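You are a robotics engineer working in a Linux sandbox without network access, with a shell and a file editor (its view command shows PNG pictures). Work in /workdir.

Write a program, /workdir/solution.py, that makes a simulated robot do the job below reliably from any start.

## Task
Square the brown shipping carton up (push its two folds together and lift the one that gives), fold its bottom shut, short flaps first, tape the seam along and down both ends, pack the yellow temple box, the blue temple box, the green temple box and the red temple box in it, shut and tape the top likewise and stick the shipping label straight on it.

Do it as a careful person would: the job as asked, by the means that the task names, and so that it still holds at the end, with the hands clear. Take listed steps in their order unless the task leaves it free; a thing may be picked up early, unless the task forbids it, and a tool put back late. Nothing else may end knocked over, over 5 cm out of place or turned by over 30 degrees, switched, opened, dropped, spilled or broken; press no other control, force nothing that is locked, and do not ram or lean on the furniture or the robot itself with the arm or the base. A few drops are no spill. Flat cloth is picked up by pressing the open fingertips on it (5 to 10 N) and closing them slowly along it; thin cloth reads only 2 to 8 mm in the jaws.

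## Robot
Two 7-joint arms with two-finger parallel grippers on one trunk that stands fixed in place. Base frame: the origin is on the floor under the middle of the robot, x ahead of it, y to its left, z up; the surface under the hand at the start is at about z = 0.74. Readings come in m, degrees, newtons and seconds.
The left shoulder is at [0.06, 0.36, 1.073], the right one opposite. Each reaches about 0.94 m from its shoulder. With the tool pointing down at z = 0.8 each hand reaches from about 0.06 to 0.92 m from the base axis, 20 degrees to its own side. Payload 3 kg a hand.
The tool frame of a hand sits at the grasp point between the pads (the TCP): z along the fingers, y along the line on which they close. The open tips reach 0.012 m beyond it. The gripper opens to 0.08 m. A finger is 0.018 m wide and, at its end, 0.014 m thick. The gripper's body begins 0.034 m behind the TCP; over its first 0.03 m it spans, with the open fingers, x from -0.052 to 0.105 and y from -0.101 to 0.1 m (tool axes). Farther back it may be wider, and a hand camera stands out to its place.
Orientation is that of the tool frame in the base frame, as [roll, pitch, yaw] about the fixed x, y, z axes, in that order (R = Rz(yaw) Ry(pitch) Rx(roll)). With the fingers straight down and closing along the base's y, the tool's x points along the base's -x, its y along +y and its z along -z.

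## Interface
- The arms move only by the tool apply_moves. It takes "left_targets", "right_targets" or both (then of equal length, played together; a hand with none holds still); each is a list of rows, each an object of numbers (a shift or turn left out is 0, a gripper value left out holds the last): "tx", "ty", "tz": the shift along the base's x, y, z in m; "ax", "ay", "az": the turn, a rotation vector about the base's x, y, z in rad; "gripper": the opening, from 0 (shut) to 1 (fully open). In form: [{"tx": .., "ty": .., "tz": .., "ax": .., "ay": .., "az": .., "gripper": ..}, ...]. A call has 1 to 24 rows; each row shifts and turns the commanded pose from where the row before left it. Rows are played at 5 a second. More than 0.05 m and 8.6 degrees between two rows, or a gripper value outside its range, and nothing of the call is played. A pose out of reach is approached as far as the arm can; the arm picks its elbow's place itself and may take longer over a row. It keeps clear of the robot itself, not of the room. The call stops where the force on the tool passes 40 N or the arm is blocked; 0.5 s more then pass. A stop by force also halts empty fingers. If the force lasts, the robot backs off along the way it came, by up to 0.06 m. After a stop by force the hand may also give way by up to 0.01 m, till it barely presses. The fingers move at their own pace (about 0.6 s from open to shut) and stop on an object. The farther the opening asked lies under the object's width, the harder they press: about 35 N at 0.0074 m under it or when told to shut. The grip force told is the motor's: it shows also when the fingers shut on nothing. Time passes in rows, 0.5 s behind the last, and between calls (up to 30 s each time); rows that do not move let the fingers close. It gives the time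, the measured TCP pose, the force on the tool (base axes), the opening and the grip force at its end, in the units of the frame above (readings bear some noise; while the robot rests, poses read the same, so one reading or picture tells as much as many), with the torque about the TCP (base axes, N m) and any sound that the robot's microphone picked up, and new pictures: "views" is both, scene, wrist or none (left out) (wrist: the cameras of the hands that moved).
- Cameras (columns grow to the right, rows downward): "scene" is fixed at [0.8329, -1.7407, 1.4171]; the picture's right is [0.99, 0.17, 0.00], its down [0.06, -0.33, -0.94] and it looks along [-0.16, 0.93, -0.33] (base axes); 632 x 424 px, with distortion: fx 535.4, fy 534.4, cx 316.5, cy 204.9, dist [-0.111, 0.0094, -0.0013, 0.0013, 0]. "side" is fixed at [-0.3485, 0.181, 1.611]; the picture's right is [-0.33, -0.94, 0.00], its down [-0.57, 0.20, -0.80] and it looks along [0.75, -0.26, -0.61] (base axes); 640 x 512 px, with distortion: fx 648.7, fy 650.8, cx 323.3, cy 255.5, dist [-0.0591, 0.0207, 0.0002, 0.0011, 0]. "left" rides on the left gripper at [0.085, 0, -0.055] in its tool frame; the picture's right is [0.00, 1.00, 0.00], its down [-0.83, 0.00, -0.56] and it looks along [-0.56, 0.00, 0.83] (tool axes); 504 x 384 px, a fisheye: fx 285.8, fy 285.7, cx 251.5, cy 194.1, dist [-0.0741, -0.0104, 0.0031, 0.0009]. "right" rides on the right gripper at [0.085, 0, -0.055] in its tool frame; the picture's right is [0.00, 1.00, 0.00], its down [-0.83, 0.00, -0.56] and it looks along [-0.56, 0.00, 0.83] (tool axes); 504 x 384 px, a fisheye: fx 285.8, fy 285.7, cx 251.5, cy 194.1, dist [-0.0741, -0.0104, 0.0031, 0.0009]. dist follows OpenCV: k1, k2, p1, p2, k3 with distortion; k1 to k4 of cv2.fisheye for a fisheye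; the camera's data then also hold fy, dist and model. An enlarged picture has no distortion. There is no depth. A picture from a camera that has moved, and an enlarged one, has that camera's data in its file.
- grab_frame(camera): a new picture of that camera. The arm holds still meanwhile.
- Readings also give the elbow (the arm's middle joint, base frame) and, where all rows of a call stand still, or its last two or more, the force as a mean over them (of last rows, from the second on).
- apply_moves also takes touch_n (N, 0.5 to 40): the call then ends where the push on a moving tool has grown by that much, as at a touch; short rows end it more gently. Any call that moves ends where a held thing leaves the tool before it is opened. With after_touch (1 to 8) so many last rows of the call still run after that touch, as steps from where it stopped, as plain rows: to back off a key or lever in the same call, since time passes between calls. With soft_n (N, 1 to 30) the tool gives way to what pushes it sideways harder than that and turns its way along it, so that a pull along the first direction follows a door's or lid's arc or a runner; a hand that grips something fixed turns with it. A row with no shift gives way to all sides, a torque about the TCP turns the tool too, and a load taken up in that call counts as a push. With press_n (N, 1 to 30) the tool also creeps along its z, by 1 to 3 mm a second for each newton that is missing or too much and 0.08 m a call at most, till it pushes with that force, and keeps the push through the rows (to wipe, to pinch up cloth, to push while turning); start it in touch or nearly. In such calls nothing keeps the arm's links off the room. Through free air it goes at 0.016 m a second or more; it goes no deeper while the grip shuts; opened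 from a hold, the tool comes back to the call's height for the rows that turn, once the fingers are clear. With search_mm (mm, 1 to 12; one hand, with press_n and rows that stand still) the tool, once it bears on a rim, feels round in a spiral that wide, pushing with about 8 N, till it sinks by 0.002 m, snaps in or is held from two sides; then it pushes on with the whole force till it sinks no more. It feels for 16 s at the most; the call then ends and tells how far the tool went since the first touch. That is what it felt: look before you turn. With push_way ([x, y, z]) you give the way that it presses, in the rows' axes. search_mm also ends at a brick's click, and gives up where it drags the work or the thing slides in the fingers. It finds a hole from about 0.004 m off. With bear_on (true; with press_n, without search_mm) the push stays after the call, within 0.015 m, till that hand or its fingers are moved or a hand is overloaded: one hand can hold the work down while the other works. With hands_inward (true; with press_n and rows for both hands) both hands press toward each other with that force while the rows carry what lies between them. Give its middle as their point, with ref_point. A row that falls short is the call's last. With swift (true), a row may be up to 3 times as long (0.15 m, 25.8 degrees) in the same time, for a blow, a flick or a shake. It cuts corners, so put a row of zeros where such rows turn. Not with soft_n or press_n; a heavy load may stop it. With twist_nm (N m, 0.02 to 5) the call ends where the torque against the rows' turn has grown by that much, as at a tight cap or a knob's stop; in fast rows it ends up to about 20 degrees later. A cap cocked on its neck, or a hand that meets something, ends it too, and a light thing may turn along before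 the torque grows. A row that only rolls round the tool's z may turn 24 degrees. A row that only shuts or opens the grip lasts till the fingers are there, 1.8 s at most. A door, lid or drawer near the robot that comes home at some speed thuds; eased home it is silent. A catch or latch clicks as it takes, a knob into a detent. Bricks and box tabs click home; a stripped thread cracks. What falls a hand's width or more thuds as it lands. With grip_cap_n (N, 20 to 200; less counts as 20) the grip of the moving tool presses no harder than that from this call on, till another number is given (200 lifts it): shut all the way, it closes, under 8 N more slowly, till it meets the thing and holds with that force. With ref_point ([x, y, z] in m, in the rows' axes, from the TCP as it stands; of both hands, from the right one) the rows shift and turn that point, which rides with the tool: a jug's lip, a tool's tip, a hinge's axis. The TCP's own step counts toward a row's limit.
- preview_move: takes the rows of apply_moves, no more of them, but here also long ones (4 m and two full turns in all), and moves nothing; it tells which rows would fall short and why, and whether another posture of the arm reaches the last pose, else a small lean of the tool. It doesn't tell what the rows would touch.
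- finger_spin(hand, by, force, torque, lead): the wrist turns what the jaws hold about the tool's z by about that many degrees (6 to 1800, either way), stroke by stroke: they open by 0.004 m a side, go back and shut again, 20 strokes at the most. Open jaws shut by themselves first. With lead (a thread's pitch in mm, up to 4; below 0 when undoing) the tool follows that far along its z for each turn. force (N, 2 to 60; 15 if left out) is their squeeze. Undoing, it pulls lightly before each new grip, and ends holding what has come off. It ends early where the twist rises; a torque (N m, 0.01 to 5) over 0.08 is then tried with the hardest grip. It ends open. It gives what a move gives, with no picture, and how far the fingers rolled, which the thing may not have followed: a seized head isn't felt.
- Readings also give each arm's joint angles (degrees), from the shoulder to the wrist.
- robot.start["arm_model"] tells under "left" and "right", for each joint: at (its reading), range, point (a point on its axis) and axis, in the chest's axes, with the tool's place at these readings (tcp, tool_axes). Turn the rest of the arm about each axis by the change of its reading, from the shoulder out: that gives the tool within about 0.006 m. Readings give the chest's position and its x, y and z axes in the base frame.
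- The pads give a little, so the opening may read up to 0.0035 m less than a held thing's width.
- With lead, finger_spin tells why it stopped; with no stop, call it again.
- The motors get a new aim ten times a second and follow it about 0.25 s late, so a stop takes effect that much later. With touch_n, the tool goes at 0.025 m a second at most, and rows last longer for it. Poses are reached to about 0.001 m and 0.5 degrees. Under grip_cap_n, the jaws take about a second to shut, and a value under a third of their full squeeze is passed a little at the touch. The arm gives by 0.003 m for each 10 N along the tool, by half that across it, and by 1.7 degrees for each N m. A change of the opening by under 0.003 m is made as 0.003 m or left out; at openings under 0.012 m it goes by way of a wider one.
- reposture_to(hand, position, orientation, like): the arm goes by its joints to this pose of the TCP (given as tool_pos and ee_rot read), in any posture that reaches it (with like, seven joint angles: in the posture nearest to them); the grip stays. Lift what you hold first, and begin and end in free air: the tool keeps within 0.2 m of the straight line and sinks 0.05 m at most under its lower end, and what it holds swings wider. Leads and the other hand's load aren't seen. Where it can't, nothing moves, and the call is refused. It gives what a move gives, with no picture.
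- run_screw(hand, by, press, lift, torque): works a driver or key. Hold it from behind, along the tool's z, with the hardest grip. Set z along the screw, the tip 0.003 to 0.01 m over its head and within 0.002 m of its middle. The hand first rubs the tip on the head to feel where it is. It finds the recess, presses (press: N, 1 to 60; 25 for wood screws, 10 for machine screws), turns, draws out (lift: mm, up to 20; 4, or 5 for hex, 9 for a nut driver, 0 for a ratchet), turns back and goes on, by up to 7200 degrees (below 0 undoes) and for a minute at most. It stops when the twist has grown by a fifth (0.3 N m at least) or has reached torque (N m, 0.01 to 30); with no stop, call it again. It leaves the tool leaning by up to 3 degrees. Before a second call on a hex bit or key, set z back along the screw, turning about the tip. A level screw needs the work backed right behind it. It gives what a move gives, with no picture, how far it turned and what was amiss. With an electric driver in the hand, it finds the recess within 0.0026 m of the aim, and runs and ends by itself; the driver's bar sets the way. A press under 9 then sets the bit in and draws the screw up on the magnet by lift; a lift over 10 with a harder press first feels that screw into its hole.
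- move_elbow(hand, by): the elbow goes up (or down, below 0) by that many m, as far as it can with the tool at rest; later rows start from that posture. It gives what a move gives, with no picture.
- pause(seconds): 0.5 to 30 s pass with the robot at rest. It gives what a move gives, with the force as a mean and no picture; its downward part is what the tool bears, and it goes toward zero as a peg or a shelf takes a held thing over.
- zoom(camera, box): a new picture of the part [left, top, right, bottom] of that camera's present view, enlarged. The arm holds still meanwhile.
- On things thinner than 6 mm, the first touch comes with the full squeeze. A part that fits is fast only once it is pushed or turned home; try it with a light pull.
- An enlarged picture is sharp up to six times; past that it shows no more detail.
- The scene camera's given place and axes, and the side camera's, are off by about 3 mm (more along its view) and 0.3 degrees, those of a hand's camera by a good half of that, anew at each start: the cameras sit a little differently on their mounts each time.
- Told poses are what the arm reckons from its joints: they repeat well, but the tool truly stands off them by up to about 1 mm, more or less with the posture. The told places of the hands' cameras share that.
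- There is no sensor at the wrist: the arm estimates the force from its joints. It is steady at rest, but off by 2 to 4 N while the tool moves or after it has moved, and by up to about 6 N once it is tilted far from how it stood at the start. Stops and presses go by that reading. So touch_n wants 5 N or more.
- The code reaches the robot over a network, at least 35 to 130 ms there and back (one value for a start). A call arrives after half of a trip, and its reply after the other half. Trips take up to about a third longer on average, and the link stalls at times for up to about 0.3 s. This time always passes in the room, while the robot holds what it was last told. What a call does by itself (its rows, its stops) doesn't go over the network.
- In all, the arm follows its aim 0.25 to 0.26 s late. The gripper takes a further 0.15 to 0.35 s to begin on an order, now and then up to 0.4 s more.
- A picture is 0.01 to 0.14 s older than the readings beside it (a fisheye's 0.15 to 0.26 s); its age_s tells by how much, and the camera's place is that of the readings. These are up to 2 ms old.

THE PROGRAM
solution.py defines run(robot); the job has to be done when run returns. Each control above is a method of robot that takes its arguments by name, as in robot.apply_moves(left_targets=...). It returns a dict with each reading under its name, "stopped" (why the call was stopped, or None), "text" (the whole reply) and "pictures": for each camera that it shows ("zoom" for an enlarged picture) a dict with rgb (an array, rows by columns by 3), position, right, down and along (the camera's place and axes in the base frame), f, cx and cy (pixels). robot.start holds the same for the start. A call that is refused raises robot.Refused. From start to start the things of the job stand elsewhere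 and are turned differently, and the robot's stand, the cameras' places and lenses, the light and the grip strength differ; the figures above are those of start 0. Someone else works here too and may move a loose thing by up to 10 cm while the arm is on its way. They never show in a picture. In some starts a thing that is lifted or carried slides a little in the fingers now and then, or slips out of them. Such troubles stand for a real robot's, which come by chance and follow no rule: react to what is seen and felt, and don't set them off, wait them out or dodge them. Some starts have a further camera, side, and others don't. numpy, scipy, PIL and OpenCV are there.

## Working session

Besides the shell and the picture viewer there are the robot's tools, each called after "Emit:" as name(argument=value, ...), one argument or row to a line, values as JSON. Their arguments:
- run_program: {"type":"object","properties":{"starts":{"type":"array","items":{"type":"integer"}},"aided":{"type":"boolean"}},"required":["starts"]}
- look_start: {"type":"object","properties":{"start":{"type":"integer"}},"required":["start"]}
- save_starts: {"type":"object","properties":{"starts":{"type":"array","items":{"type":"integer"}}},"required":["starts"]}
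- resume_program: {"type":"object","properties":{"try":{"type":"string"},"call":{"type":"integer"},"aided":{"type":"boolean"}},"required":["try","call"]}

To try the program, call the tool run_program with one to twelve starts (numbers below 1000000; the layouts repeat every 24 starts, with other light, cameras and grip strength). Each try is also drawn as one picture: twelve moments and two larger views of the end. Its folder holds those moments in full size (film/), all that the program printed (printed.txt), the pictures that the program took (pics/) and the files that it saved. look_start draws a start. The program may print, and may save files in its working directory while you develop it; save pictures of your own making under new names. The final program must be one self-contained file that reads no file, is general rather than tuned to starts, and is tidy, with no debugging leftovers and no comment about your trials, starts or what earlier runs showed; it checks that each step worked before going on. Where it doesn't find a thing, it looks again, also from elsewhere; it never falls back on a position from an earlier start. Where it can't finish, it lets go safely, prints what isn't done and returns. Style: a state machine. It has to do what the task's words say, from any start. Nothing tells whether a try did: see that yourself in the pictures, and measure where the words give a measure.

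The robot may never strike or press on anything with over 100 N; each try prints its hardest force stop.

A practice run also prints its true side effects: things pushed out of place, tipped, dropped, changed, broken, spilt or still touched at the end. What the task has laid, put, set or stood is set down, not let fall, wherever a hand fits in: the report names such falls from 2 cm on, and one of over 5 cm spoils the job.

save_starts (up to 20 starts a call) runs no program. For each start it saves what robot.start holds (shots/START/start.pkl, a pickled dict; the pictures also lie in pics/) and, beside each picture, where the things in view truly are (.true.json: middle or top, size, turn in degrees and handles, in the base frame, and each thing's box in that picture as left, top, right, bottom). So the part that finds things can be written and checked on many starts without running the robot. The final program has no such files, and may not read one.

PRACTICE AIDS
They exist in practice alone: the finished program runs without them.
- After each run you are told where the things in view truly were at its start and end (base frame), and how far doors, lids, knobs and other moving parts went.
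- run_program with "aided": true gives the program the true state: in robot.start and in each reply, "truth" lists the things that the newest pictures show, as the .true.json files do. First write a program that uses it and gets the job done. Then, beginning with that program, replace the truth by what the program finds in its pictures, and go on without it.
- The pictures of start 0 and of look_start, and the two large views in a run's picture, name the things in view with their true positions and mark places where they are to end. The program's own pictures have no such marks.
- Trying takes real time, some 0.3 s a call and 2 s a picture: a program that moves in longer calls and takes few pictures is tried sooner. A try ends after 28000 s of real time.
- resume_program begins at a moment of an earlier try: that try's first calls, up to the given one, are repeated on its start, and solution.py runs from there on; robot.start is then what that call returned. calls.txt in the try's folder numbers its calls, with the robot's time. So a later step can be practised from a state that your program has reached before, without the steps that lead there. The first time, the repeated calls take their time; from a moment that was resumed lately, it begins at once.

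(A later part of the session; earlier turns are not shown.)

```bash
cd /workdir; cat src/50_job.py
```

```text
# ---------------------------------------------------------------- the job

STEPS = ("square the carton", "fold its bottom", "tape its bottom", "pack the boxes", "fold its top", "tape its top",
         "put the tape gun back", "stick the label on straight")
PARKED = {"left": Pose((0.30, 0.26, 1.14), aim(-45)), "right": Pose((0.50, -0.50, 1.12), aim(20))}
PARKED_POSTURE = {"left": (23, -57, 0, 155, 0, 82, -22), "right": (-17, -17, 0, 130, 0, 67, -38)}
OVERVIEW = {"left": Pose((0.39, 0.03, 1.10), aim(-45)), "right": Pose((0.62, -0.36, 1.19), aim(45, -5))}
NEAR, RIGHT, FAR, LEFT = range(4)
UNBENT = (0.3, 0.3, 0.3, 0.3)                   # how far flaps that were never folded may lean
SHUT = (1, 0, 1, 0)                             # and how far those that are held or taped shut
TAKING_GUN = (10, 66, -35, 65, 75, 48, 95)      # a posture of the right arm


def ramp(x, start, end):
    return float(np.clip((x - start) / (end - start), 0, 1))


def require(condition, complaint):
    if not condition:
        raise Trouble(complaint)


class Job:
    """Each state is a method that does one step, checks it and names the next state."""

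    def __init__(self, robot):
        self.arms, self.to_do = Arms(robot), list(STEPS)
        self.table = self.flat = self.carton = self.label = self.gun = None
        self.gun_home = self.gun_place = None
        self.shear, self.boxes, self.held, self.slot, self.roomy = 2, {}, None, 0.0, True
        self.grip, self.since_rip, self.taped, self.strips, self.searches = None, [], False, 0, 0
        self.bite = self.idle = self.depth = 0.0
        self.rim_press, self.gap, self.skew = 0.0025, 0.0, 0.0
        self.clamped = self.label_held = False

    def done(self, step):
        self.to_do = [other for other in self.to_do if other != step]

    def park(self, *hands):
        """Bring hands that are in free air to rest beside the work, with the elbows up."""
        for hand in hands:
            self.arms.reposture(hand, PARKED[hand], PARKED_POSTURE[hand])

    # ---- looking

    def leaflet(self):
        """The stand of the packing leaflet at the back of the table."""
        foot = self.table.at(self.table.local(SHOULDER["left"])[0] + 0.66, 0.338, 0, rot(X, -16))
        return Block(foot, (0, 0, 0), (0.55, 0.1, 0.37))

    def obstacles(self, but=None):
        """The loose things on the table, the feeder and the leaflet."""
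        return ([block for colour, block in self.boxes.items() if colour != but]
                + feeder_blocks(self.label) + gun_blocks(self.gun) + [self.leaflet()])

    def survey(self):
        """Find the flat carton, the table's edge, the tape gun, the label and the boxes."""
        arms, boxes = self.arms, {}
        flat = table = gun = label = None
        for dx, dy in ((0, 0), (0.06, -0.06), (-0.06, -0.04), (0.0, 0.08)):
            arms.fly(right=OVERVIEW["right"].moved((dx, dy, 0)), left=OVERVIEW["left"].moved((dx, dy / 2, 0)), rest=1)
            right, left = arms.shot("right"), arms.shot("left")
            flat = flat or find_flat_carton(right, right.pose.p)
            if flat is None:
                continue
            table = table or find_table(right, flat)
            gun = gun or find_gun(right, flat(0.42, 0, 0), 0.35)
            for shot in (left, right):
                label = label or find_label(shot, flat(-0.25, 0.2, 0), 0.3, FEEDER_TOP, flat.yaw + 90)
                for colour in PACKING_ORDER:
                    boxes[colour] = boxes.get(colour) or find_box(shot, colour, flat.at(-0.2, 0, 0), 0.38, postures=[BOX])
            if table and gun and label and all(boxes.values()):
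                self.flat, self.table, self.label, self.boxes = flat, table, label, boxes
                self.gun = self.gun_home = gun
                return "open_tube"
        raise Trouble("not all the things of the job can be seen")

    def review_boxes(self):
        """Someone may have moved a box meanwhile; the left hand looks at them again."""
        self.arms.fly(left=OVERVIEW["left"], rest=1)
        shot = self.arms.shot("left")
        self.boxes = {colour: find_box(shot, colour, block.pose, 0.18, postures=[BOX]) or block
                      for colour, block in self.boxes.items()}

    def take_viewpoints(self, middle):
        """Both hands look at a point: the right one from the front, the left one from the left."""
        yaw = self.table.yaw
        self.arms.fly(right=looking_at(middle, 0.42, aim(yaw + 80, 5)),
                      left=looking_at(middle, 0.46, aim(yaw, 25)), rest=1)
        return [self.arms.shot(hand) for hand in SHOULDER]

    def see_lying(self, shots, spread=0.012):
        sights = carton_sights(shots, self.flat(0.08, 0, 0.03), 0.29)
        found, score = fit(sights, lambda q: corners_of(lying_carton(on_table(*q[:3]), abs(q[3]))),
                           (*self.flat.p[:2], self.flat.yaw, self.shear), (spread, spread, 3, 2 + self.shear / 3))
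        require(score > 0.5, "the lying carton is not where it was")
        self.flat, self.shear = on_table(*found[:3]), abs(found[3]) if abs(found[3]) > 4.5 else 2

    def see_carton(self, shots=None, spread=0.012, shear=1.0, flaps=(3, 3, 3, 3), doubt=False):
        """Measure the standing carton, starting from what is expected of it. In doubt, its long
        flaps may stand quite otherwise."""
        old = self.carton
        shots = shots or self.take_viewpoints(old.pose(0, 0, old.crease - 0.02))

        def carton(q):
            return Carton(on_table(*q[:3]), old.upright, q[3], q[4:])

        sights = carton_sights(shots, old.pose(0, 0, old.waist + 0.02), 0.25 + spread)
        for flap in (NEAR, FAR) * doubt:
            old.flaps[flap] = max((0, 10, 20, 30, 40, 50, 90), key=lambda angle: cover(
                sights, corners_of(old.folded(flap, angle).boards())) - 4 * abs(angle - old.flaps[flap]))
        for widen, enough in ((1, 0.5), (3, 0.38)):
            found, score = fit(sights, lambda q: corners_of(carton(q).boards()),
                               (*old.pose.p[:2], old.pose.yaw, old.shear, *old.flaps),
                               (spread * widen, spread * widen, 3 * widen, shear, *flaps),
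                               pull=vec(0, 0, 0, 40, 40, 40, 40, 40))
            if score > enough:
                self.carton = carton(found)
                return self.carton
        raise Trouble("the standing carton is not where it was")

    # ---- erecting the carton

    def squeeze_poses(self, y, shear, give=0.0):
        """Both hands at the folds of the lying carton while it is opened to a shear. Late in the
        stroke the left fold is lifted too, so that the rising wall clears the left hand."""
        late = ramp(shear, 35, 70)
        tilt = 9.5 * late
        left = self.flat.at(LONG * (0.5 - cos(tilt)) - 0.001, y, LONG * sin(tilt) + 0.005,
                            aim(0, 28 * late), TOE - Z * 0.004)
        right = self.flat.at(LONG / 2 + SHORT * cos(shear - tilt) + BOARD * sin(shear) + give, y,
                             BOARD + SHORT * sin(shear - tilt),
                             aim(0, 16 - 14 * late, 6 - 6 * late), HEEL - Z * 0.0055)
        return left, right

    def open_tube(self):
        """Push the two folds together and lift the one that gives."""
        arms, skin, others = self.arms, hand_skin(0), self.obstacles()

        def room(y):
            poses = [pose.moved(self.flat.R[:, 0] * shift) for shear in (2, 50, 84)
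                     for pose, shift in zip(self.squeeze_poses(y, shear), (-0.005, 0.008))]
            return min(min(clearance(pose(skin), others) for pose in poses), 0.012) - 0.05 * abs(y + 0.01)

        for _ in range(3):
            planned, y = self.flat, max(np.arange(-0.035, 0.036, 0.005), key=room)
            left, right = self.squeeze_poses(y, self.shear)
            along = self.flat.R[:, 0]
            arms.fly(left=left.moved(Z * 0.13), right=right.moved(Z * 0.13), jaws={"left": 0, "right": 0}, rest=1)
            self.see_lying([arms.shot(hand) for hand in SHOULDER])
            if np.linalg.norm(self.flat.p - planned.p) < 0.01:
                break
        left, right = self.squeeze_poses(y, self.shear)
        low = 0.012 + 0.03 * sin(self.shear)      # coming from over the carton, the left fingers clear their place
        arms.move(left=[left.moved(Z * z + along * x) for x, z in ((0.023, 0.05), (0.023, low), (-0.007, low))],
                  right=[right.moved(Z * z + along * 0.007) for z in (0.05, 0.012)], step=0.015)
        arms.move(left=[left.moved(-along * 0.005), left], right=right.moved(along * 0.007), step=0.002)
        free = arms.force("right") - arms.force("left")
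        for give in np.arange(-0.003, -0.02, -0.002):
            arms.move(right=right.moved(along * give), step=0.002)
            if (arms.force("right") - arms.force("left") - free) @ along > 18:
                break
        stroke = [self.squeeze_poses(y, s, give + 0.005 * ramp(s, 20, 50))
                  for s in (5, 10, 20, 35, 45, 55, 65, 75, 84, 70, 55, 45)]
        left, right = map(list, zip(*stroke))
        left.append(left[-1].moved(Z * 0.01 - along * 0.008))
        right += [self.squeeze_poses(y, s, give + more)[1] for s, more in ((35, 0.016), (28, 0.032))]
        arms.move(left=left[:9], right=right[:9], step=0.009, turn=3)
        arms.move(left=left[9:], right=right[9:], step=0.012, turn=4)
        arms.fly(left=left[-1].moved(Z * 0.16 - along * 0.01), right=right[-1].moved(Z * 0.14 + along * 0.02))
        self.shear = 32
        self.see_lying(self.take_viewpoints(self.flat(0.075, 0, 0.04)))
        require(self.shear > 17, "the carton did not stay open")
        return "stand_up"

    def stand_up(self):
        """Pinch the upper bottom flap and swing the carton onto its top flaps."""
        arms, flat = self.arms, self.flat
        x, height = SHORT / 2 * cos(self.shear) + 0.015, 1.5 * BOARD + SHORT * sin(self.shear)
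        half = WALL / 2 + FLAP
        length = 2 * half - 0.011
        middle_y = np.clip(flat.local(self.table(self.table.local(flat(x, 0, 0))[0], 0.15, 0))[1], -0.09, 0.06)

        def holding(y, z, pitch):
            return flat.at(x, y, z, aim(0, 0, 90 - pitch))

        pitch = next(p for p in range(28, 50, 2) if height + 0.035 * sin(p) - 0.101 * cos(p) > 0.008 or p == 48)
        pinch = holding(half - length, height, pitch)
        back = -flat.R[:, 1]
        arms.fly(right=flat.at(x, -0.2, 0.26, aim(0, 0, 20)), jaws={"right": 0.036})
        arms.reposture("right", pinch.moved(back * 0.06 + Z * 0.07), (-50, 25, 35, 134, 95, 36, -60))
        arms.move(right=[pinch.moved(back * 0.045 + Z * 0.012), pinch], step=0.015)
        shear = self.shear + 9      # lifted, the tube opens further
        foot, height = middle_y - SHORT / 2 * sin(shear), 1.5 * BOARD + SHORT * sin(shear)
        places = [Carton(flat.at(x - 0.015 - shift, middle_y, 0), False, shear + 8) for shift in np.arange(0, 0.1, 0.02)]
        places[1:] = [place for place in places[1:]
                      if min(clearance(board.skin(), self.obstacles()) for board in place.boards()) > 0.025]
        carton = next((place for place in places if slack("left", flap_grips(place.pose, place.shear)[0]) > 0.015), places[-1])
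        swing = [holding(half + (foot - half) * ramp(t, pitch, 90) - length * cos(t) + height * sin(t),
                         length * sin(t) + height * cos(t) + 0.028 * ramp(t, pitch, 70), max(pitch, t))
                 .moved((carton.pose.p - places[0].pose.p) * ramp(t, 55, 90))
                 for t in (4, 14, 24, pitch - 4, 52, 62, 75, 90)]
        arms.grip(right=0.015)      # shut at once, the slanting jaws would crease the flap
        for pose in swing[:4]:
            with contextlib.suppress(Trouble):      # the robot halts where the flap comes loose between the jaws
                arms.move(right=pose, step=0.012)
        arms.grip(right=0)
        require(arms.holds_board("right"), "the flap is not in the jaws")
        arms.move(right=swing[4:], step=0.025, turn=5)
        arms.move(right=swing[-1].moved(-Z * 0.032), step=0.002, touch_n=6)
        arms.grip(right=0.036)
        arms.fly(right=swing[-1].moved(Z * 0.05))
        self.carton = carton
        self.see_carton(shear=6)
        return "square"

    def work_poses(self):
        """Places for folding and taping, the best for both hands' reach first."""
        start = self.table.local(SHOULDER["left"])[0] + 0.81
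        return [self.table.at(start + shift, 0.133, 0, rot(Z, -15)) for shift in np.arange(0, 0.12, 0.01)]

    def work_pose(self):
        outline = Block(Pose(), (-LONG / 2, -SHORT / 2, 0), (LONG / 2, SHORT / 2, 0.03)).skin()
        poses = self.work_poses()
        return next((pose for pose in poses if clearance(pose(outline), self.obstacles()) > 0.018), poses[-1])

    def misplaced(self):
        off = self.work_pose().inverse() @ self.carton.pose
        return np.linalg.norm(off.p) > 0.02 or abs(off.yaw) > 7

    def square(self):
        """Take both short flaps and bend the carton past square, so that it springs back to it."""
        self.review_boxes()
        arms, carton, goal = self.arms, self.carton, self.work_pose()
        offset = next(e for e in np.arange(0, 0.06, 0.01)
                      if slack("left", flap_grips(carton.pose, carton.shear, 0.045, e)[0]) > 0.012 or e > 0.045)
        aloft = self.work_poses()[0].at(-offset, 0.01, 0)

        def holding_between(a, b, share, shear):
            pose = on_table(*(a.p + share * (b.p - a.p))[:2], a.yaw + share * wrap(b.yaw - a.yaw))
            return flap_grips(pose, shear, 0.045, offset)

        left, right = flap_grips(carton.pose, carton.shear, 0, offset)
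        over, high = left.moved(Z * 0.05 - left.R[:, 2] * 0.03), right.moved(Z * 0.12 + self.table.R[:, 0] * 0.03)
        arms.reposture("right", high, (-60, 45, 77, 98, -49, 66, 15))      # the elbow makes way for the left wrist
        arms.fly(left=[Pose(over.p + Z * 0.05 - self.table.R[:, 0] * 0.15, aim(self.table.yaw - 80)), over],
                 right=[high, right.moved(Z * 0.06)], jaws={"left": 0.034, "right": 0.034})
        arms.move(left=[left.moved(Z * 0.03), left], right=[right.moved(Z * 0.03), right], step=0.015)
        arms.grip(left=0, right=0)
        require(all(map(arms.holds_board, SHOULDER)), "a short flap is not in the jaws")
        path = [holding_between(carton.pose, aloft, ramp(s, carton.shear, 90), s)
                for s in np.linspace(carton.shear, 137, 12)]
        path += [holding_between(aloft, goal, ramp(s, 115, 88), s) for s in (125, 110, 98, 88)]
        path += [flap_grips(goal, 88, z, offset) for z in (0.008, 0)]
        left, right = map(list, zip(*path))
        arms.move(left=left, right=right, step=0.015, turn=5)
        arms.grip(left=0.034, right=0.034)
        arms.fly(left=left[-1].moved(Z * 0.06), right=right[-1].moved(Z * 0.06))
        arms.fly(left=Pose(left[-1].p + Z * 0.12 - self.table.R[:, 0] * 0.12, aim(self.table.yaw - 60)),
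                 right=right[-1].moved(Z * 0.18))
        self.carton = Carton(goal, False, 88)
        require(self.see_carton(shear=4).shear > 80, "the carton is not square")
        self.done("square the carton")
        return "fold_short_flaps"

    # ---- folding

    def fold_short_flaps(self):
        """Lead each short flap in by its rim, so far that it stays nearly shut."""
        arms = self.arms
        self.park("left", "right")
        if self.misplaced():
            return "bring_back"
        for side, flap in ((1, RIGHT), (-1, LEFT)):
            carton = self.carton
            if carton.flaps[flap] > 62:
                continue

            def pressing(angle):
                reach, out = (FLAP - 0.002, 0.008) if angle <= 90 else (0.059, -FINGER)
                return carton.pose.at(side * (LONG / 2 + 0.0015 - reach * sin(angle) + out), y,
                                      carton.crease - INSET + reach * cos(angle) + 0.002 * sin(angle), aim(90, -12), TIP)

            first = carton.flaps[flap]
            y = 0.017 + FLAP / 2 * (sin(carton.flaps[NEAR]) - sin(carton.flaps[FAR]))      # between the long flaps
            arms.fly(left=PARKED["left"], right=pressing(first).moved(Z * (0.12 - FLAP * cos(first))),
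                     jaws={"right": 0}, rest=1)
            arms.move(right=[pressing(first).moved(Z * 0.008), pressing(first)], step=0.006)
            arms.move(right=[pressing(a) for a in (8, 16, 24, 35, 45) if a > first] or pressing(first), step=0.009)
            require(not arms.move(right=[pressing(a) for a in (55, 65, 78, 90) if a > first], step=0.005, touch_n=13),
                    "the hand does not pass between the long flaps")
            arms.move(right=[pressing(a) for a in (100, 110, 120, 130, 134 if carton.upright else 138)], step=0.005, touch_n=12)
            arms.move(right=arms.target["right"].moved(Z * 0.07), step=0.015)
            arms.fly(right=pressing(90).moved(Z * 0.14))
            carton.flaps[flap] = 72
            self.see_carton(flaps=[10 if i == flap else 3 for i in range(4)])
            require(self.carton.flaps[flap] > 62, "a short flap did not stay down")
        return "fold_long_flaps"

    def fold_long_flaps(self):
        """Hold the short flaps down, fold the long ones over them and keep the seam shut."""
        arms, carton = self.arms, self.carton
        at, crease, hinge = carton.pose.at, carton.crease, SHORT / 2 + BOARD / 2

        def pushing_far(angle):
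            return at(-0.102, hinge - 0.058 * sin(angle) + 0.002 * cos(angle) + FINGER,
                      crease + 0.058 * cos(angle) + 0.002 * sin(angle), aim(0, 55), HEEL)

        def pressing_near(angle):
            reach = FLAP - self.rim_press
            return at(0.04, reach * sin(angle) - hinge - 0.004, crease + reach * cos(angle) + 0.002 * sin(angle), aim(90), TIP)

        lean, hold = min(carton.flaps[FAR], 0) - 12, at(0, -0.04, crease - 0.005, aim(90, 8), TIP)
        arms.fly(right=hold.moved(Z * 0.125), left=at(-0.26, 0.06, crease + 0.15, aim(0, 45)),
                 jaws={"right": STROKE, "left": 0}, rest=1)
        arms.move(right=hold.moved(Z * 0.04), step=0.02)
        arms.move(right=hold, step=0.008)
        arms.move(left=[pushing_far(lean).moved(carton.pose.R @ vec(-0.068, 0, 0.022)), pushing_far(lean)], step=0.025)
        arms.move(left=[pushing_far(a) for a in (0, 10, 20, 30, 45, 60, 75, 90)]
                  + [at(-0.102, 0.0425, crease - 0.0025, aim(0, 55), HEEL)], step=0.008)
        require(arms.force("left")[2] < 20, "the far flap does not go down")
        arms.fly(right=hold.moved(Z * 0.125), step=0.03)
        arms.move(right=[pressing_near(0).moved(Z * 0.035), pressing_near(0).moved(Z * 0.008)],
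                  jaws={"right": 0}, step=0.015, rest=2)
        arms.move(right=[pressing_near(a) for a in (0, 8, 16, 24, 35, 45, 55, 65, 78, 90)]
                  + [at(0.04, 0, crease - 0.001, aim(90), TIP)], step=0.007)
        arms.move(left=[at(-0.102, 0.04, crease + 0.028, aim(0, 55), HEEL), self.holding_seam(0.03)],
                  jaws={"left": 0.048}, step=0.015, rest=2)
        arms.move(left=self.holding_seam(-0.008), step=0.007)
        arms.move(right=at(0.04, 0, crease + 0.06, aim(90)))
        carton.flaps[:], self.taped, self.strips = 90, False, 0
        if not self.looks_shut():
            self.rim_press = min(self.rim_press + 0.001, 0.005)
            raise Trouble("a long flap is not down")
        self.done("fold its top" if carton.upright else "fold its bottom")
        return "find_gun_home"

    def looks_shut(self):
        """Measure the carton with the right hand alone, while the left one holds its seam."""
        pose = self.carton.pose
        self.arms.fly(right=looking_at(pose(0.04, 0, self.carton.crease), 0.3, aim(pose.yaw + 90, 20)), rest=1)
        with contextlib.suppress(Trouble):
            return min(self.see_carton([self.arms.shot("right")], spread=0.006, flaps=SHUT, doubt=True).flaps) > 78
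        return False

    def holding_seam(self, height):
        """The left hand's open fingers on both long flaps, at their left end."""
        return self.carton.pose.at(-0.1, 0, self.carton.crease + height, aim(0, 50), HEEL)

    def press_seam(self):
        """Bear on the seam anew, from above it: a stop of either hand relaxes the left one."""
        self.arms.move(left=self.holding_seam(0.025), step=0.025)
        self.arms.settle("left")
        self.arms.move(left=self.holding_seam(-0.008), step=0.007)

    def holds_seam(self):
        return np.linalg.norm(self.arms.pose("left").p - self.holding_seam(0).p) < 0.02
```

```bash
cd /workdir; cat src/60_tape.py
```

```text
    # ---- taping

    def see_gun(self):
        """Find the lying tape gun, from further places if need be."""
        for yaw, pitch, distance in ((-5, 20, 0.36), (20, 15, 0.42), (-25, 25, 0.46)):
            view = looking_at(self.gun(GUN_MIDDLE), distance, aim(yaw, pitch))
            self.arms.fly(right=within_reach("right", view), jaws={"right": STROKE}, rest=1)
            found = find_gun(self.arms.shot("right"), self.gun(GUN_MIDDLE), 0.35)
            if found:
                self.gun = found
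                return found
        raise Trouble("the tape gun can't be seen")

    def has_room(self, hands, guns):
        """Whether the right arm reaches these poses, and it and the gun stay off the carton and the leaflet."""
        fixed = [*self.carton.boards(), self.leaflet()]

        def arm_fits(pose):
            forearm = np.linspace(pose(0, 0, -0.2), SHOULDER["right"], 20)
            return (slack("right", pose) > -0.018 and clearance(forearm, fixed) > 0.065
                    and clearance(pose(hand_skin(STROKE)), fixed) > 0.008)

        def gun_room(gun):
            points = np.vstack(gun_shapes(gun) + [gun(ROLLER)])
            return min(clearance(points, fixed[:-1]) - 0.015, clearance(points, fixed[-1:]) + 0.02,
                       self.table.local(gun(GUN_PIVOT))[1] - 0.07, 0)

        return all(map(arm_fits, hands)) and min(map(gun_room, guns)) > gun_room(guns[0]) - 0.002

    def way_of_swinging(self, gun, angle):
        """The hand's poses that turn the lying gun about its roll, with one finger at the end of its handle:
        the far finger of the open hand pulls (angle below 0), the shut fingers push. None if there is no room."""

        def touching(turn, yaw, gap=0.0):
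            place = swung(gun, turn)(-0.046, (0.013 + gap) * np.sign(angle), 0.004)
            return Pose(place + rot(Z, yaw) @ Y * (STROKE / 2 if angle < 0 else FINGER), aim(yaw, pitch))

        farthest, turns = max(angle, 0), np.linspace(0, angle, 6)
        pitch = 40 if np.linalg.norm((swung(gun, farthest).p - SHOULDER["right"])[:2]) > 0.8 else 20
        yaws = gun.yaw + farthest - np.arange(20, 41, 4)
        yaw = next((y for y in yaws if slack("right", touching(farthest, y, 0.007)) > 0.006), yaws[-1])
        way = [touching(0, yaw, 0.007 if angle < 0 else 0.012), *(touching(turn, yaw) for turn in turns),
               touching(angle, yaw, 0.008)]
        return way if self.has_room([way[0], way[-2]], [swung(gun, turn) for turn in turns]) else None

    def swing_gun(self, angle):
        arms, (start, *stroke, end) = self.arms, self.way_of_swinging(self.gun, angle)
        arms.fly(right=within_reach("right", start.moved(Z * 0.07)), jaws={"right": STROKE * (angle < 0)}, rest=2)
        arms.move(right=start, step=0.015)
        arms.move(right=stroke, step=0.012)
        arms.fly(right=[end, end.moved(Z * 0.07 - 0.02 * unit(end.R[:, 2] * (1, 1, 0)))], step=0.02)

    def easing_swing(self, gun, ease):
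        """The angle of the swing after which the gun is best taken; None if none makes it so easy."""
        angle = max((side * angle for angle in range(6, 46, 2) for side in (-1, 1)),
                    key=lambda angle: ease_of_taking(swung(gun, angle)))
        return angle if ease_of_taking(swung(gun, angle)) > ease and self.way_of_swinging(gun, angle) else None

    def way_of_towing(self, spot, guns):
        """The hand's poses with a fingertip on a spot of the gun in these poses; None if there is no room."""
        ways = ([towing(gun(spot), pitch) for gun in guns] for pitch in (35, 45, 55, 67))
        return next((way for way in ways if self.has_room(way, guns)), None)

    def way_by_roll(self, gun, shift):
        """A way that shifts the gun by the near rim of its roll."""
        hub = gun(GUN_HUB)
        rim = gun.local(hub + 0.042 * unit((SHOULDER["right"] - hub) * (1, 1, 0)))
        return self.way_of_towing(rim, [gun.moved(shift * share) for share in np.linspace(0, 1, 4)])

    def way_by_handle(self, gun):
        """A way that draws the roll nearer by the handle, or first turns a handle that points elsewhere."""
        turn = wrap(bearing(gun(GUN_HEEL) - SHOULDER["right"]) + 29 - gun.yaw)
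        if abs(turn) < 40:
            plans = [[gun, gun.at(-0.04, 0, 0)]]
        else:
            plans = [[swung(gun, angle, GUN_HEEL) for angle in np.linspace(0, np.clip(turn, -most, most), 7)]
                     for most in (90, 50)]
        ways = (self.way_of_towing(vec(x, 0, 0.016), guns) for guns in plans for x in (-0.052, -0.057, -0.025, 0.005))
        return next(filter(None, ways), None)

    def tow_gun(self, way):
        """Press the fingertip on the lying gun and lead it along a way."""
        arms = self.arms
        arms.grip(right=STROKE)
        arms.reposture("right", within_reach("right", way[0].moved(Z * 0.13), 0.03), TAKING_GUN)
        arms.fly(right=[way[0].moved(Z * 0.04), way[0].moved(Z * 0.008)], step=0.015)
        arms.move(right=way[0].moved(-Z * 0.018), step=0.002, touch_n=7, leeway=0.01)
        way = [pose.moved(Z * (arms.target["right"].p[2] - pose.p[2])) for pose in way]
        arms.move(right=way[1:], step=0.01, leeway=0.01)
        arms.fly(right=[way[-1].moved(Z * 0.035), within_reach("right", way[-1].moved(Z * 0.15), 0.03)], step=0.015)
        self.park("right")

    def ways_into_reach(self, gun):
        """By the roll to where a swing will do; else by the handle; else by the roll to where that can be got at."""
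        shifts = [rot(Z, course) @ X * length for length in np.arange(0.05, 0.22, 0.02) for course in range(0, 360, 20)]
        yield from (self.way_by_roll(gun, shift) for shift in shifts if self.easing_swing(gun.moved(shift * 0.8), 0.011))
        yield self.way_by_handle(gun)
        yield from (self.way_by_roll(gun, shift) for shift in shifts if self.way_by_handle(gun.moved(shift * 0.8)))

    def shift_gun(self):
        """Swing the gun's handle into reach. A gun that lies too far off or too askew for that is towed."""
        if angle := self.easing_swing(self.gun, 0.003):
            self.swing_gun(angle)
        else:
            way = next(filter(None, self.ways_into_reach(self.gun)), None)
            require(way, "the tape gun is out of reach")
            self.tow_gun(way)
            if not self.taped:
                self.press_seam()
        self.see_gun()
        return "take_gun"

    def find_gun_home(self):
        """Where someone has moved the gun to, it belongs from now on."""
        last = self.gun
        if np.linalg.norm(self.see_gun()(GUN_MIDDLE) - last(GUN_MIDDLE)) > 0.02:
            self.gun_home, self.gun_place = self.gun, None
        return "take_gun"

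    def take_gun(self):
        """Grip the gun behind its roll and lift it."""
        arms = self.arms
        if ease_of_taking(self.gun) < 0.003:
            return "shift_gun"
        arms.reposture("right", (self.gun @ GUN_GRIP).moved(Z * 0.09), TAKING_GUN)
        require(arms.joints("right")[4] > 0, "the right wrist is turned the wrong way")
        gun = find_gun(arms.shot("right", BODY_ROW), self.gun(GUN_MIDDLE), 0.25)
        if gun is None or np.linalg.norm(gun.p - self.gun.p) > 0.015:
            return "find_gun_home"
        self.gun, self.gun_place, grip = gun, self.gun_place or gun, gun @ GUN_GRIP
        arms.move(right=[grip.moved(Z * 0.03), grip], jaws={"right": 0.05}, step=0.015)
        arms.grip(right=0)
        self.grip = GUN_GRIP
        arms.move(right=[grip.moved(Z * 0.02), grip.moved(Z * 0.1 - gun.R[:, 0] * 0.02)], step=0.015, rest=1)
        self.see_gun_in_hand()
        return "lay_gun_down" if self.taped else "bring_gun"

    def holds_gun(self):
        return self.grip is not None and 0.018 < self.arms.opening("right") < 0.032

    def see_gun_in_hand(self):
        """Measure how the gun sits in the jaws: it may slide and tilt between the pads. Shading
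        feigns a small tilt, so only a large one is believed."""
        require(self.holds_gun(), "the tape gun is not in the jaws")
        shot = self.arms.shot("right", BODY_ROW)
        shot.hiding.clear()
        ideal, pads = self.arms.pose("right") @ GUN_GRIP.inverse(), GUN_GRIP.p

        def seat(q):
            return ideal.at(*(pads + q[:3]), rot(Y, q[3]) @ rot(Z, q[4]), pads)

        view = View(shot, ideal(0.095, 0.015, 0.02), 0.07)
        found, score = fit([(view, view.evidence("red"))], lambda q: gun_red_shapes(seat(q)), np.zeros(5),
                           (0.007, 0.001, 0.003, 3, 1), pull=vec(0, 30, 30, 0, 30), rounds=30)
        if score > 0.2:      # else glare hides the roll's hub, and the last measure stands
            tilted = abs(found[3]) > 3.6
            self.grip = seat(found * (1, 0, tilted, tilted, 0)).inverse() @ self.arms.pose("right")

    def rolling(self, x, z, swing):
        """The right hand's pose for the gun's roller at x, z in the plane of the seam, with the
        gun's head swung to the right from straight down and the roller's axis along the end walls."""
        R = np.column_stack([vec(sin(swing), 0, -cos(swing)), vec(cos(swing), 0, sin(swing)), -Y])
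        return self.carton.pose.at(x, 0, z, rot(Z, self.carton.shear - 90) @ R, ROLLER) @ self.grip

    def carrying_gun(self):
        """Poses and postures from the gun's place to the carton's right end; the elbow swings over."""
        at = self.carton.pose.at
        return [(at(0.27, -0.04, 0.28, rot(Z, 100) @ GUN_GRIP.R), (30, 35, -55, 95, 70, 55, 95)),
                (at(0.24, -0.08, 0.33, rot(Z, 125) @ GUN_GRIP.R), (-15, 10, 0, 105, 35, 55, 85)),
                (at(0.24, -0.08, 0.33, rot(Z, 160) @ GUN_GRIP.R), (-65, 30, 60, 100, 0, 80, 70)),
                (self.rolling(0.16, 0.25, -60), (-80, 55, 80, 100, 25, 42, -30))]

    def carry_gun(self, pose, like):
        self.arms.reposture("right", pose, like)
        require(self.holds_gun(), "the tape gun has left the jaws")

    def bring_gun(self):
        for pose, like in self.carrying_gun():
            self.carry_gun(pose, like)
        return "tape_right_end"

    def on_seam(self, station, lift=0.0):
        """The hand's pose at a station of the tape's way: its length from the middle of the seam
        (to the right), how far the board there faces right from up, and the gun's swing."""
        length, facing, swing = station
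        out = ROLLER_RADIUS + lift
        return self.rolling(np.clip(length, -END, END) + out * sin(facing),
                            self.carton.top - max(abs(length) - END, 0) + out * cos(facing), swing)

    def held_back(self, station):
        """How far the roller stands off its aim, outward from the board."""
        arms, roller = self.arms, self.grip.local(ROLLER)
        outward = self.carton.pose.R @ vec(sin(station[1]), 0, cos(station[1]))
        return (arms.pose("right")(roller) - arms.target["right"](roller)) @ outward

    def bear_on(self, station):
        """Set the roller's aim so deep that the board holds the roller back by its bite."""
        for _ in range(8):
            missing = self.bite + self.idle - self.held_back(station)
            pried = self.arms.opening("right") - 0.0227      # a weak grip gives way before the arm does
            if pried > 0:
                missing = min(missing, -0.002 * (pried > 0.0008))
            if abs(missing) < 0.0009:
                return
            self.depth += np.clip(missing, -0.004, 0.0028)
            self.arms.move(right=self.on_seam(station, -self.depth), step=0.002)
        raise Trouble("the roller finds no firm board")

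    def set_roller(self, station, cant=0):
        """From just off the board, look how the gun sits and set the roller down, canted so far."""
        self.arms.move(right=self.on_seam(station, 0.007), step=0.01, rest=1)
        self.see_gun_in_hand()
        self.grip = Pose().at(*ROLLER, rot(Y, cant), ROLLER) @ self.grip
        self.depth, self.idle, self.since_rip = 0.0, max(self.held_back(station), 0), [station]
        self.arms.move(right=[self.on_seam(station, 0.006), self.on_seam(station)], step=0.003)

    def lay_tape(self, *stations):
        """Roll on through the stations. The roll rips for each 2 cm that it pays out; where the
        tape snaps or stays silent, the roller starts again, otherwise canted, where it last ripped."""
        arms, ahead, cants = self.arms, [], [2, -2, 4, -4]
        for a, b in zip((self.since_rip[-1], *stations), stations):
            ahead += list(np.linspace(a, b, int(abs(b[0] - a[0]) / 0.017) + 2)[1:])
        while ahead:
            passed = self.since_rip
            self.bear_on(passed[-1])
            passed.append(ahead.pop(0))
            arms.move(right=self.on_seam(passed[-1], -self.depth), step=0.004, turn=4)
            heard = arms.listen()
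            if ("snap" in heard and len(passed) > 2) or (abs(passed[-1][0] - passed[0][0]) > 0.04 and "rip" not in heard):
                require(cants, "the tape does not stick")
                arms.move(right=[self.on_seam(station, 0.007) for station in passed[::-1]], step=0.01)
                self.set_roller(passed[0], cants.pop(0))
                ahead = passed[1:] + ahead
            elif "rip" in heard:
                self.since_rip = passed[-1:]

    def tape_right_end(self):
        """Start the strip low on the right wall and roll it up over the edge."""
        arms, first, last = self.arms, (END + 0.048, 90, -55), (END - 0.004, 0, -52)
        arms.move(right=[self.on_seam((END, 90, -60), 0.025), self.on_seam(first, 0.02)], step=0.02)
        self.bite = ROLLER_BITE
        self.set_roller(first)
        self.lay_tape((END + 0.03, 90, -64), (END + 0.002, 90, -64))
        arms.move(right=self.on_seam((END, 65, -62), -0.6 * self.depth - 0.001), step=0.003)
        self.depth, self.idle, self.since_rip = 0.0025, 0.0, [last]
        arms.move(right=[self.on_seam(station, -self.depth) for station in ((END, 35, -58), last)], step=0.003)
        return "tape_seam"

    def tape_seam(self):
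        """Roll on to the left edge; the left hand lets go of the seam on the way."""
        arms = self.arms
        self.lay_tape((0.1, 0, -38))
        for station in ((0.075, 0, -27), (0.06, 0, -20), (0.045, 0, -12), (0.03, 0, -5), (0.015, 0, -3)):
            self.lay_tape(station)
            for _ in range(5):      # with the elbow low, the wrist turns over instead of bending back
                turned, bent = arms.joints("right")[4:6]
                if ((turned > -70 and station[0] > 0.04) or bent < 9) and arms.now["right_elbow"][2] > 1.14:
                    arms.call("move_elbow", hand="right", by=-0.035)
        self.lay_tape((-0.01, 0, 0))
        require(arms.joints("right")[5] > -15, "the right wrist bends the wrong way")
        waiting = self.steadying(0.28, -0.12)
        arms.move(left=arms.target["left"].moved(Z * 0.04 - self.carton.pose.R[:, 0] * 0.02), step=0.015)
        arms.fly(left=waiting, jaws={"left": 0})
        arms.reposture("left", waiting, (35, 15, -5, 85, 35, 75, -155))
        self.lay_tape((0.01 - END, 0, 12))
        return "tape_left_end"

    def steadying(self, height, shift=0.0):
        """The left hand's shut fingers on the far flap, with the arm over the tape gun. They lean
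        more where the carton stands farther off."""

        def leaning(more, x, z):
            return self.carton.pose.at(x - 0.053 - 0.002 * more, 0.062, self.carton.top + z + 0.0002 * more,
                                       aim(1.6 * more - 50, 30 + more) @ rot(Z, 70), TIP)

        return leaning(next((more for more in range(14) if slack("left", leaning(more, 0, 0.07)) > 0.012), 14), shift, height)

    def tape_left_end(self):
        """Steady the carton, roll the strip down the left wall and tear it off."""
        arms = self.arms
        swing, tail, self.bite = (79, 0.05, 0.0039) if self.carton.upright else (82, 0.062, 0.0034)
        first, low, last = [(-END - down, -90, swing) for down in (0.005, tail - 0.007, tail)]
        arms.move(right=[self.on_seam((0.01 - END, 0, s), 0.009) for s in np.linspace(12, swing, 5)], step=0.02)
        arms.move(left=[self.steadying(0.07), self.steadying(0.012)], step=0.025)
        arms.move(left=self.steadying(-0.0065), step=0.004)
        arms.move(right=[self.on_seam((-END, facing, swing), 0.008) for facing in (-30, -60, -90)], step=0.006)
        self.set_roller(first)
        self.lay_tape(low)
        arms.move(right=self.on_seam(last, -self.depth), step=0.004, rest=1)
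        arms.move(right=self.on_seam(last, 0.02), step=0.01)
        arms.move(left=self.steadying(0.04), step=0.015)
        arms.fly(left=self.steadying(0.28, -0.12))
        arms.move(right=[self.rolling(-0.17, self.carton.top + 0.01, 65), self.rolling(-0.16, self.carton.top + 0.09, 35)], step=0.02)
        require("snap" in arms.listen(), "the tape did not tear off")
        self.taped = True
        return "return_gun"

    def return_gun(self):
        """Carry the gun back from over the carton; the wrist turns back on the way."""
        arms, way = self.arms, self.carrying_gun()[::-1]
        if arms.joints("right")[4] < -50:
            arms.move(right=[self.rolling(0, self.carton.top + 0.08, 10), self.rolling(0.15, 0.25, 2)], step=0.03)
            way.insert(0, (self.rolling(0.16, 0.25, -25), (-82, 62, 88, 110, -15, 22, -30)))
        start = min(range(len(way)), key=lambda i: np.abs(np.subtract(way[i][1], arms.joints("right"))).sum())
        for pose, like in way[start:]:
            self.carry_gun(pose, like)
        return "lay_gun_down"

    def lay_gun_down(self):
        """Lay the gun down where it was taken; if the seam is not taped yet, it is taken anew."""
        arms = self.arms
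        self.see_gun_in_hand()
        down = self.gun_place @ self.grip
        self.carry_gun(down.moved(Z * 0.09), TAKING_GUN)
        arms.move(right=down.moved(Z * 0.02), step=0.015)
        arms.move(right=down, step=0.005, touch_n=12)
        arms.grip(right=0.05)
        self.gun, self.grip = self.gun_place, None
        arms.fly(right=down.moved(Z * 0.1))
        return "check_tape" if self.taped else "look_again_for_gun"

    def check_tape(self):
        """Look at the strip from both ends. One with gaps gets another over it."""
        arms, carton = self.arms, self.carton
        self.park("right")
        arms.fly(left=PARKED["left"])
        arms.fly(right=looking_at(carton.pose(END, 0, carton.top), 0.36, aim(carton.pose.yaw + 160, 20)),
                 left=looking_at(carton.pose(0, 0, carton.top), 0.46, aim(self.table.yaw, 25)), rest=1)
        shots, self.strips = [arms.shot(hand) for hand in SHOULDER], self.strips + 1
        if bare_length(shots, self.see_carton(shots, flaps=SHUT)) < 0.015:
            self.done("tape its top" if carton.upright else "tape its bottom")
        elif self.strips < 3:
            self.taped = False
            return "look_again_for_gun"
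        return "tidy_gun" if carton.upright else "turn_over"

    def tidy_gun(self):
        """Swing the gun's handle back to how it lay, and push a gun that was towed back to its place."""
        home = self.gun_home
        for _ in range(4):
            gun = self.see_gun()
            angle, shift = wrap(home.yaw - gun.yaw), home(GUN_MIDDLE) - gun(GUN_MIDDLE)
            swing = np.clip(angle - 4 * np.sign(angle), -35, 35)
            way = next(filter(None, (self.way_by_roll(gun, shift * share) for share in (0.9, 0.75, 0.6))), None)
            if abs(angle) > 12 and self.way_of_swinging(gun, swing):
                self.swing_gun(swing)
            elif np.linalg.norm(shift) > 0.035 and way:
                self.tow_gun(way)
            else:
                break
        require(abs(angle) < 28 and np.linalg.norm(shift) < 0.045, "the tape gun is not back in its place")
        self.done("put the tape gun back")
        return "take_label"

    def recover_taping(self):
        """Take the roller off the carton. A gun that is still held is laid down and taken anew."""
        arms, carton = self.arms, self.carton
        arms.settle("left", "right")
        if not self.holds_seam() and arms.pose("left").p[2] < carton.top + TABLE_Z + 0.2:
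            arms.fly(left=within_reach("left", arms.target["left"].moved(Z * 0.04)), step=0.015)
            arms.fly(left=self.steadying(0.28, -0.12))
        gun = arms.pose("right") @ (self.grip or GUN_GRIP).inverse()
        x, _, z = carton.pose.local(gun(ROLLER))
        aside = carton.pose.R[:, 0] * np.sign(x) * 0.015 * (z < carton.top)
        if self.holds_gun() and gun.R[2, 2] > 0.7 and gun.p[2] < TABLE_Z + 0.2:
            arms.fly(right=arms.target["right"].moved(Z * 0.03), step=0.015)
            return "lay_gun_down"
        arms.fly(right=[arms.target["right"].moved(aside + Z * rise) for rise in (0, max(carton.top + 0.06 - z, 0))], step=0.02)
        if self.holds_gun():
            return "return_gun"
        if self.grip:
            self.gun, self.grip = on_table(*gun(GUN_MIDDLE)[:2], self.gun.yaw, GUN_HEIGHT).at(*-GUN_MIDDLE), None
        self.searches += self.taped and carton.upright      # once the top is taped, the job can go on without the gun
        return "look_again_for_gun" if self.searches < 4 else "check_tape"

    def look_again_for_gun(self):
        """After a mishap, measure the carton and the gun anew, and hold an untaped seam shut again."""
        arms = self.arms
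        self.park("right")
        if self.taped:
            self.park("left")
            self.see_carton(spread=0.02, flaps=SHUT)
        elif self.holds_seam():
            self.press_seam()
            if not self.looks_shut() or self.misplaced():
                return "recover_folding"
        else:
            self.park("left")
            if min(self.see_carton(spread=0.02, flaps=(8, 0, 8, 0), doubt=True).flaps) < 78 or self.misplaced():
                return "recover_folding"
            self.carton.flaps[:] = 90
            arms.fly(left=self.carton.pose.at(-0.2, 0, self.carton.crease + 0.15, aim(0, 45)), jaws={"left": 0.048})
            self.press_seam()
        self.see_gun()
        return "take_gun"
```

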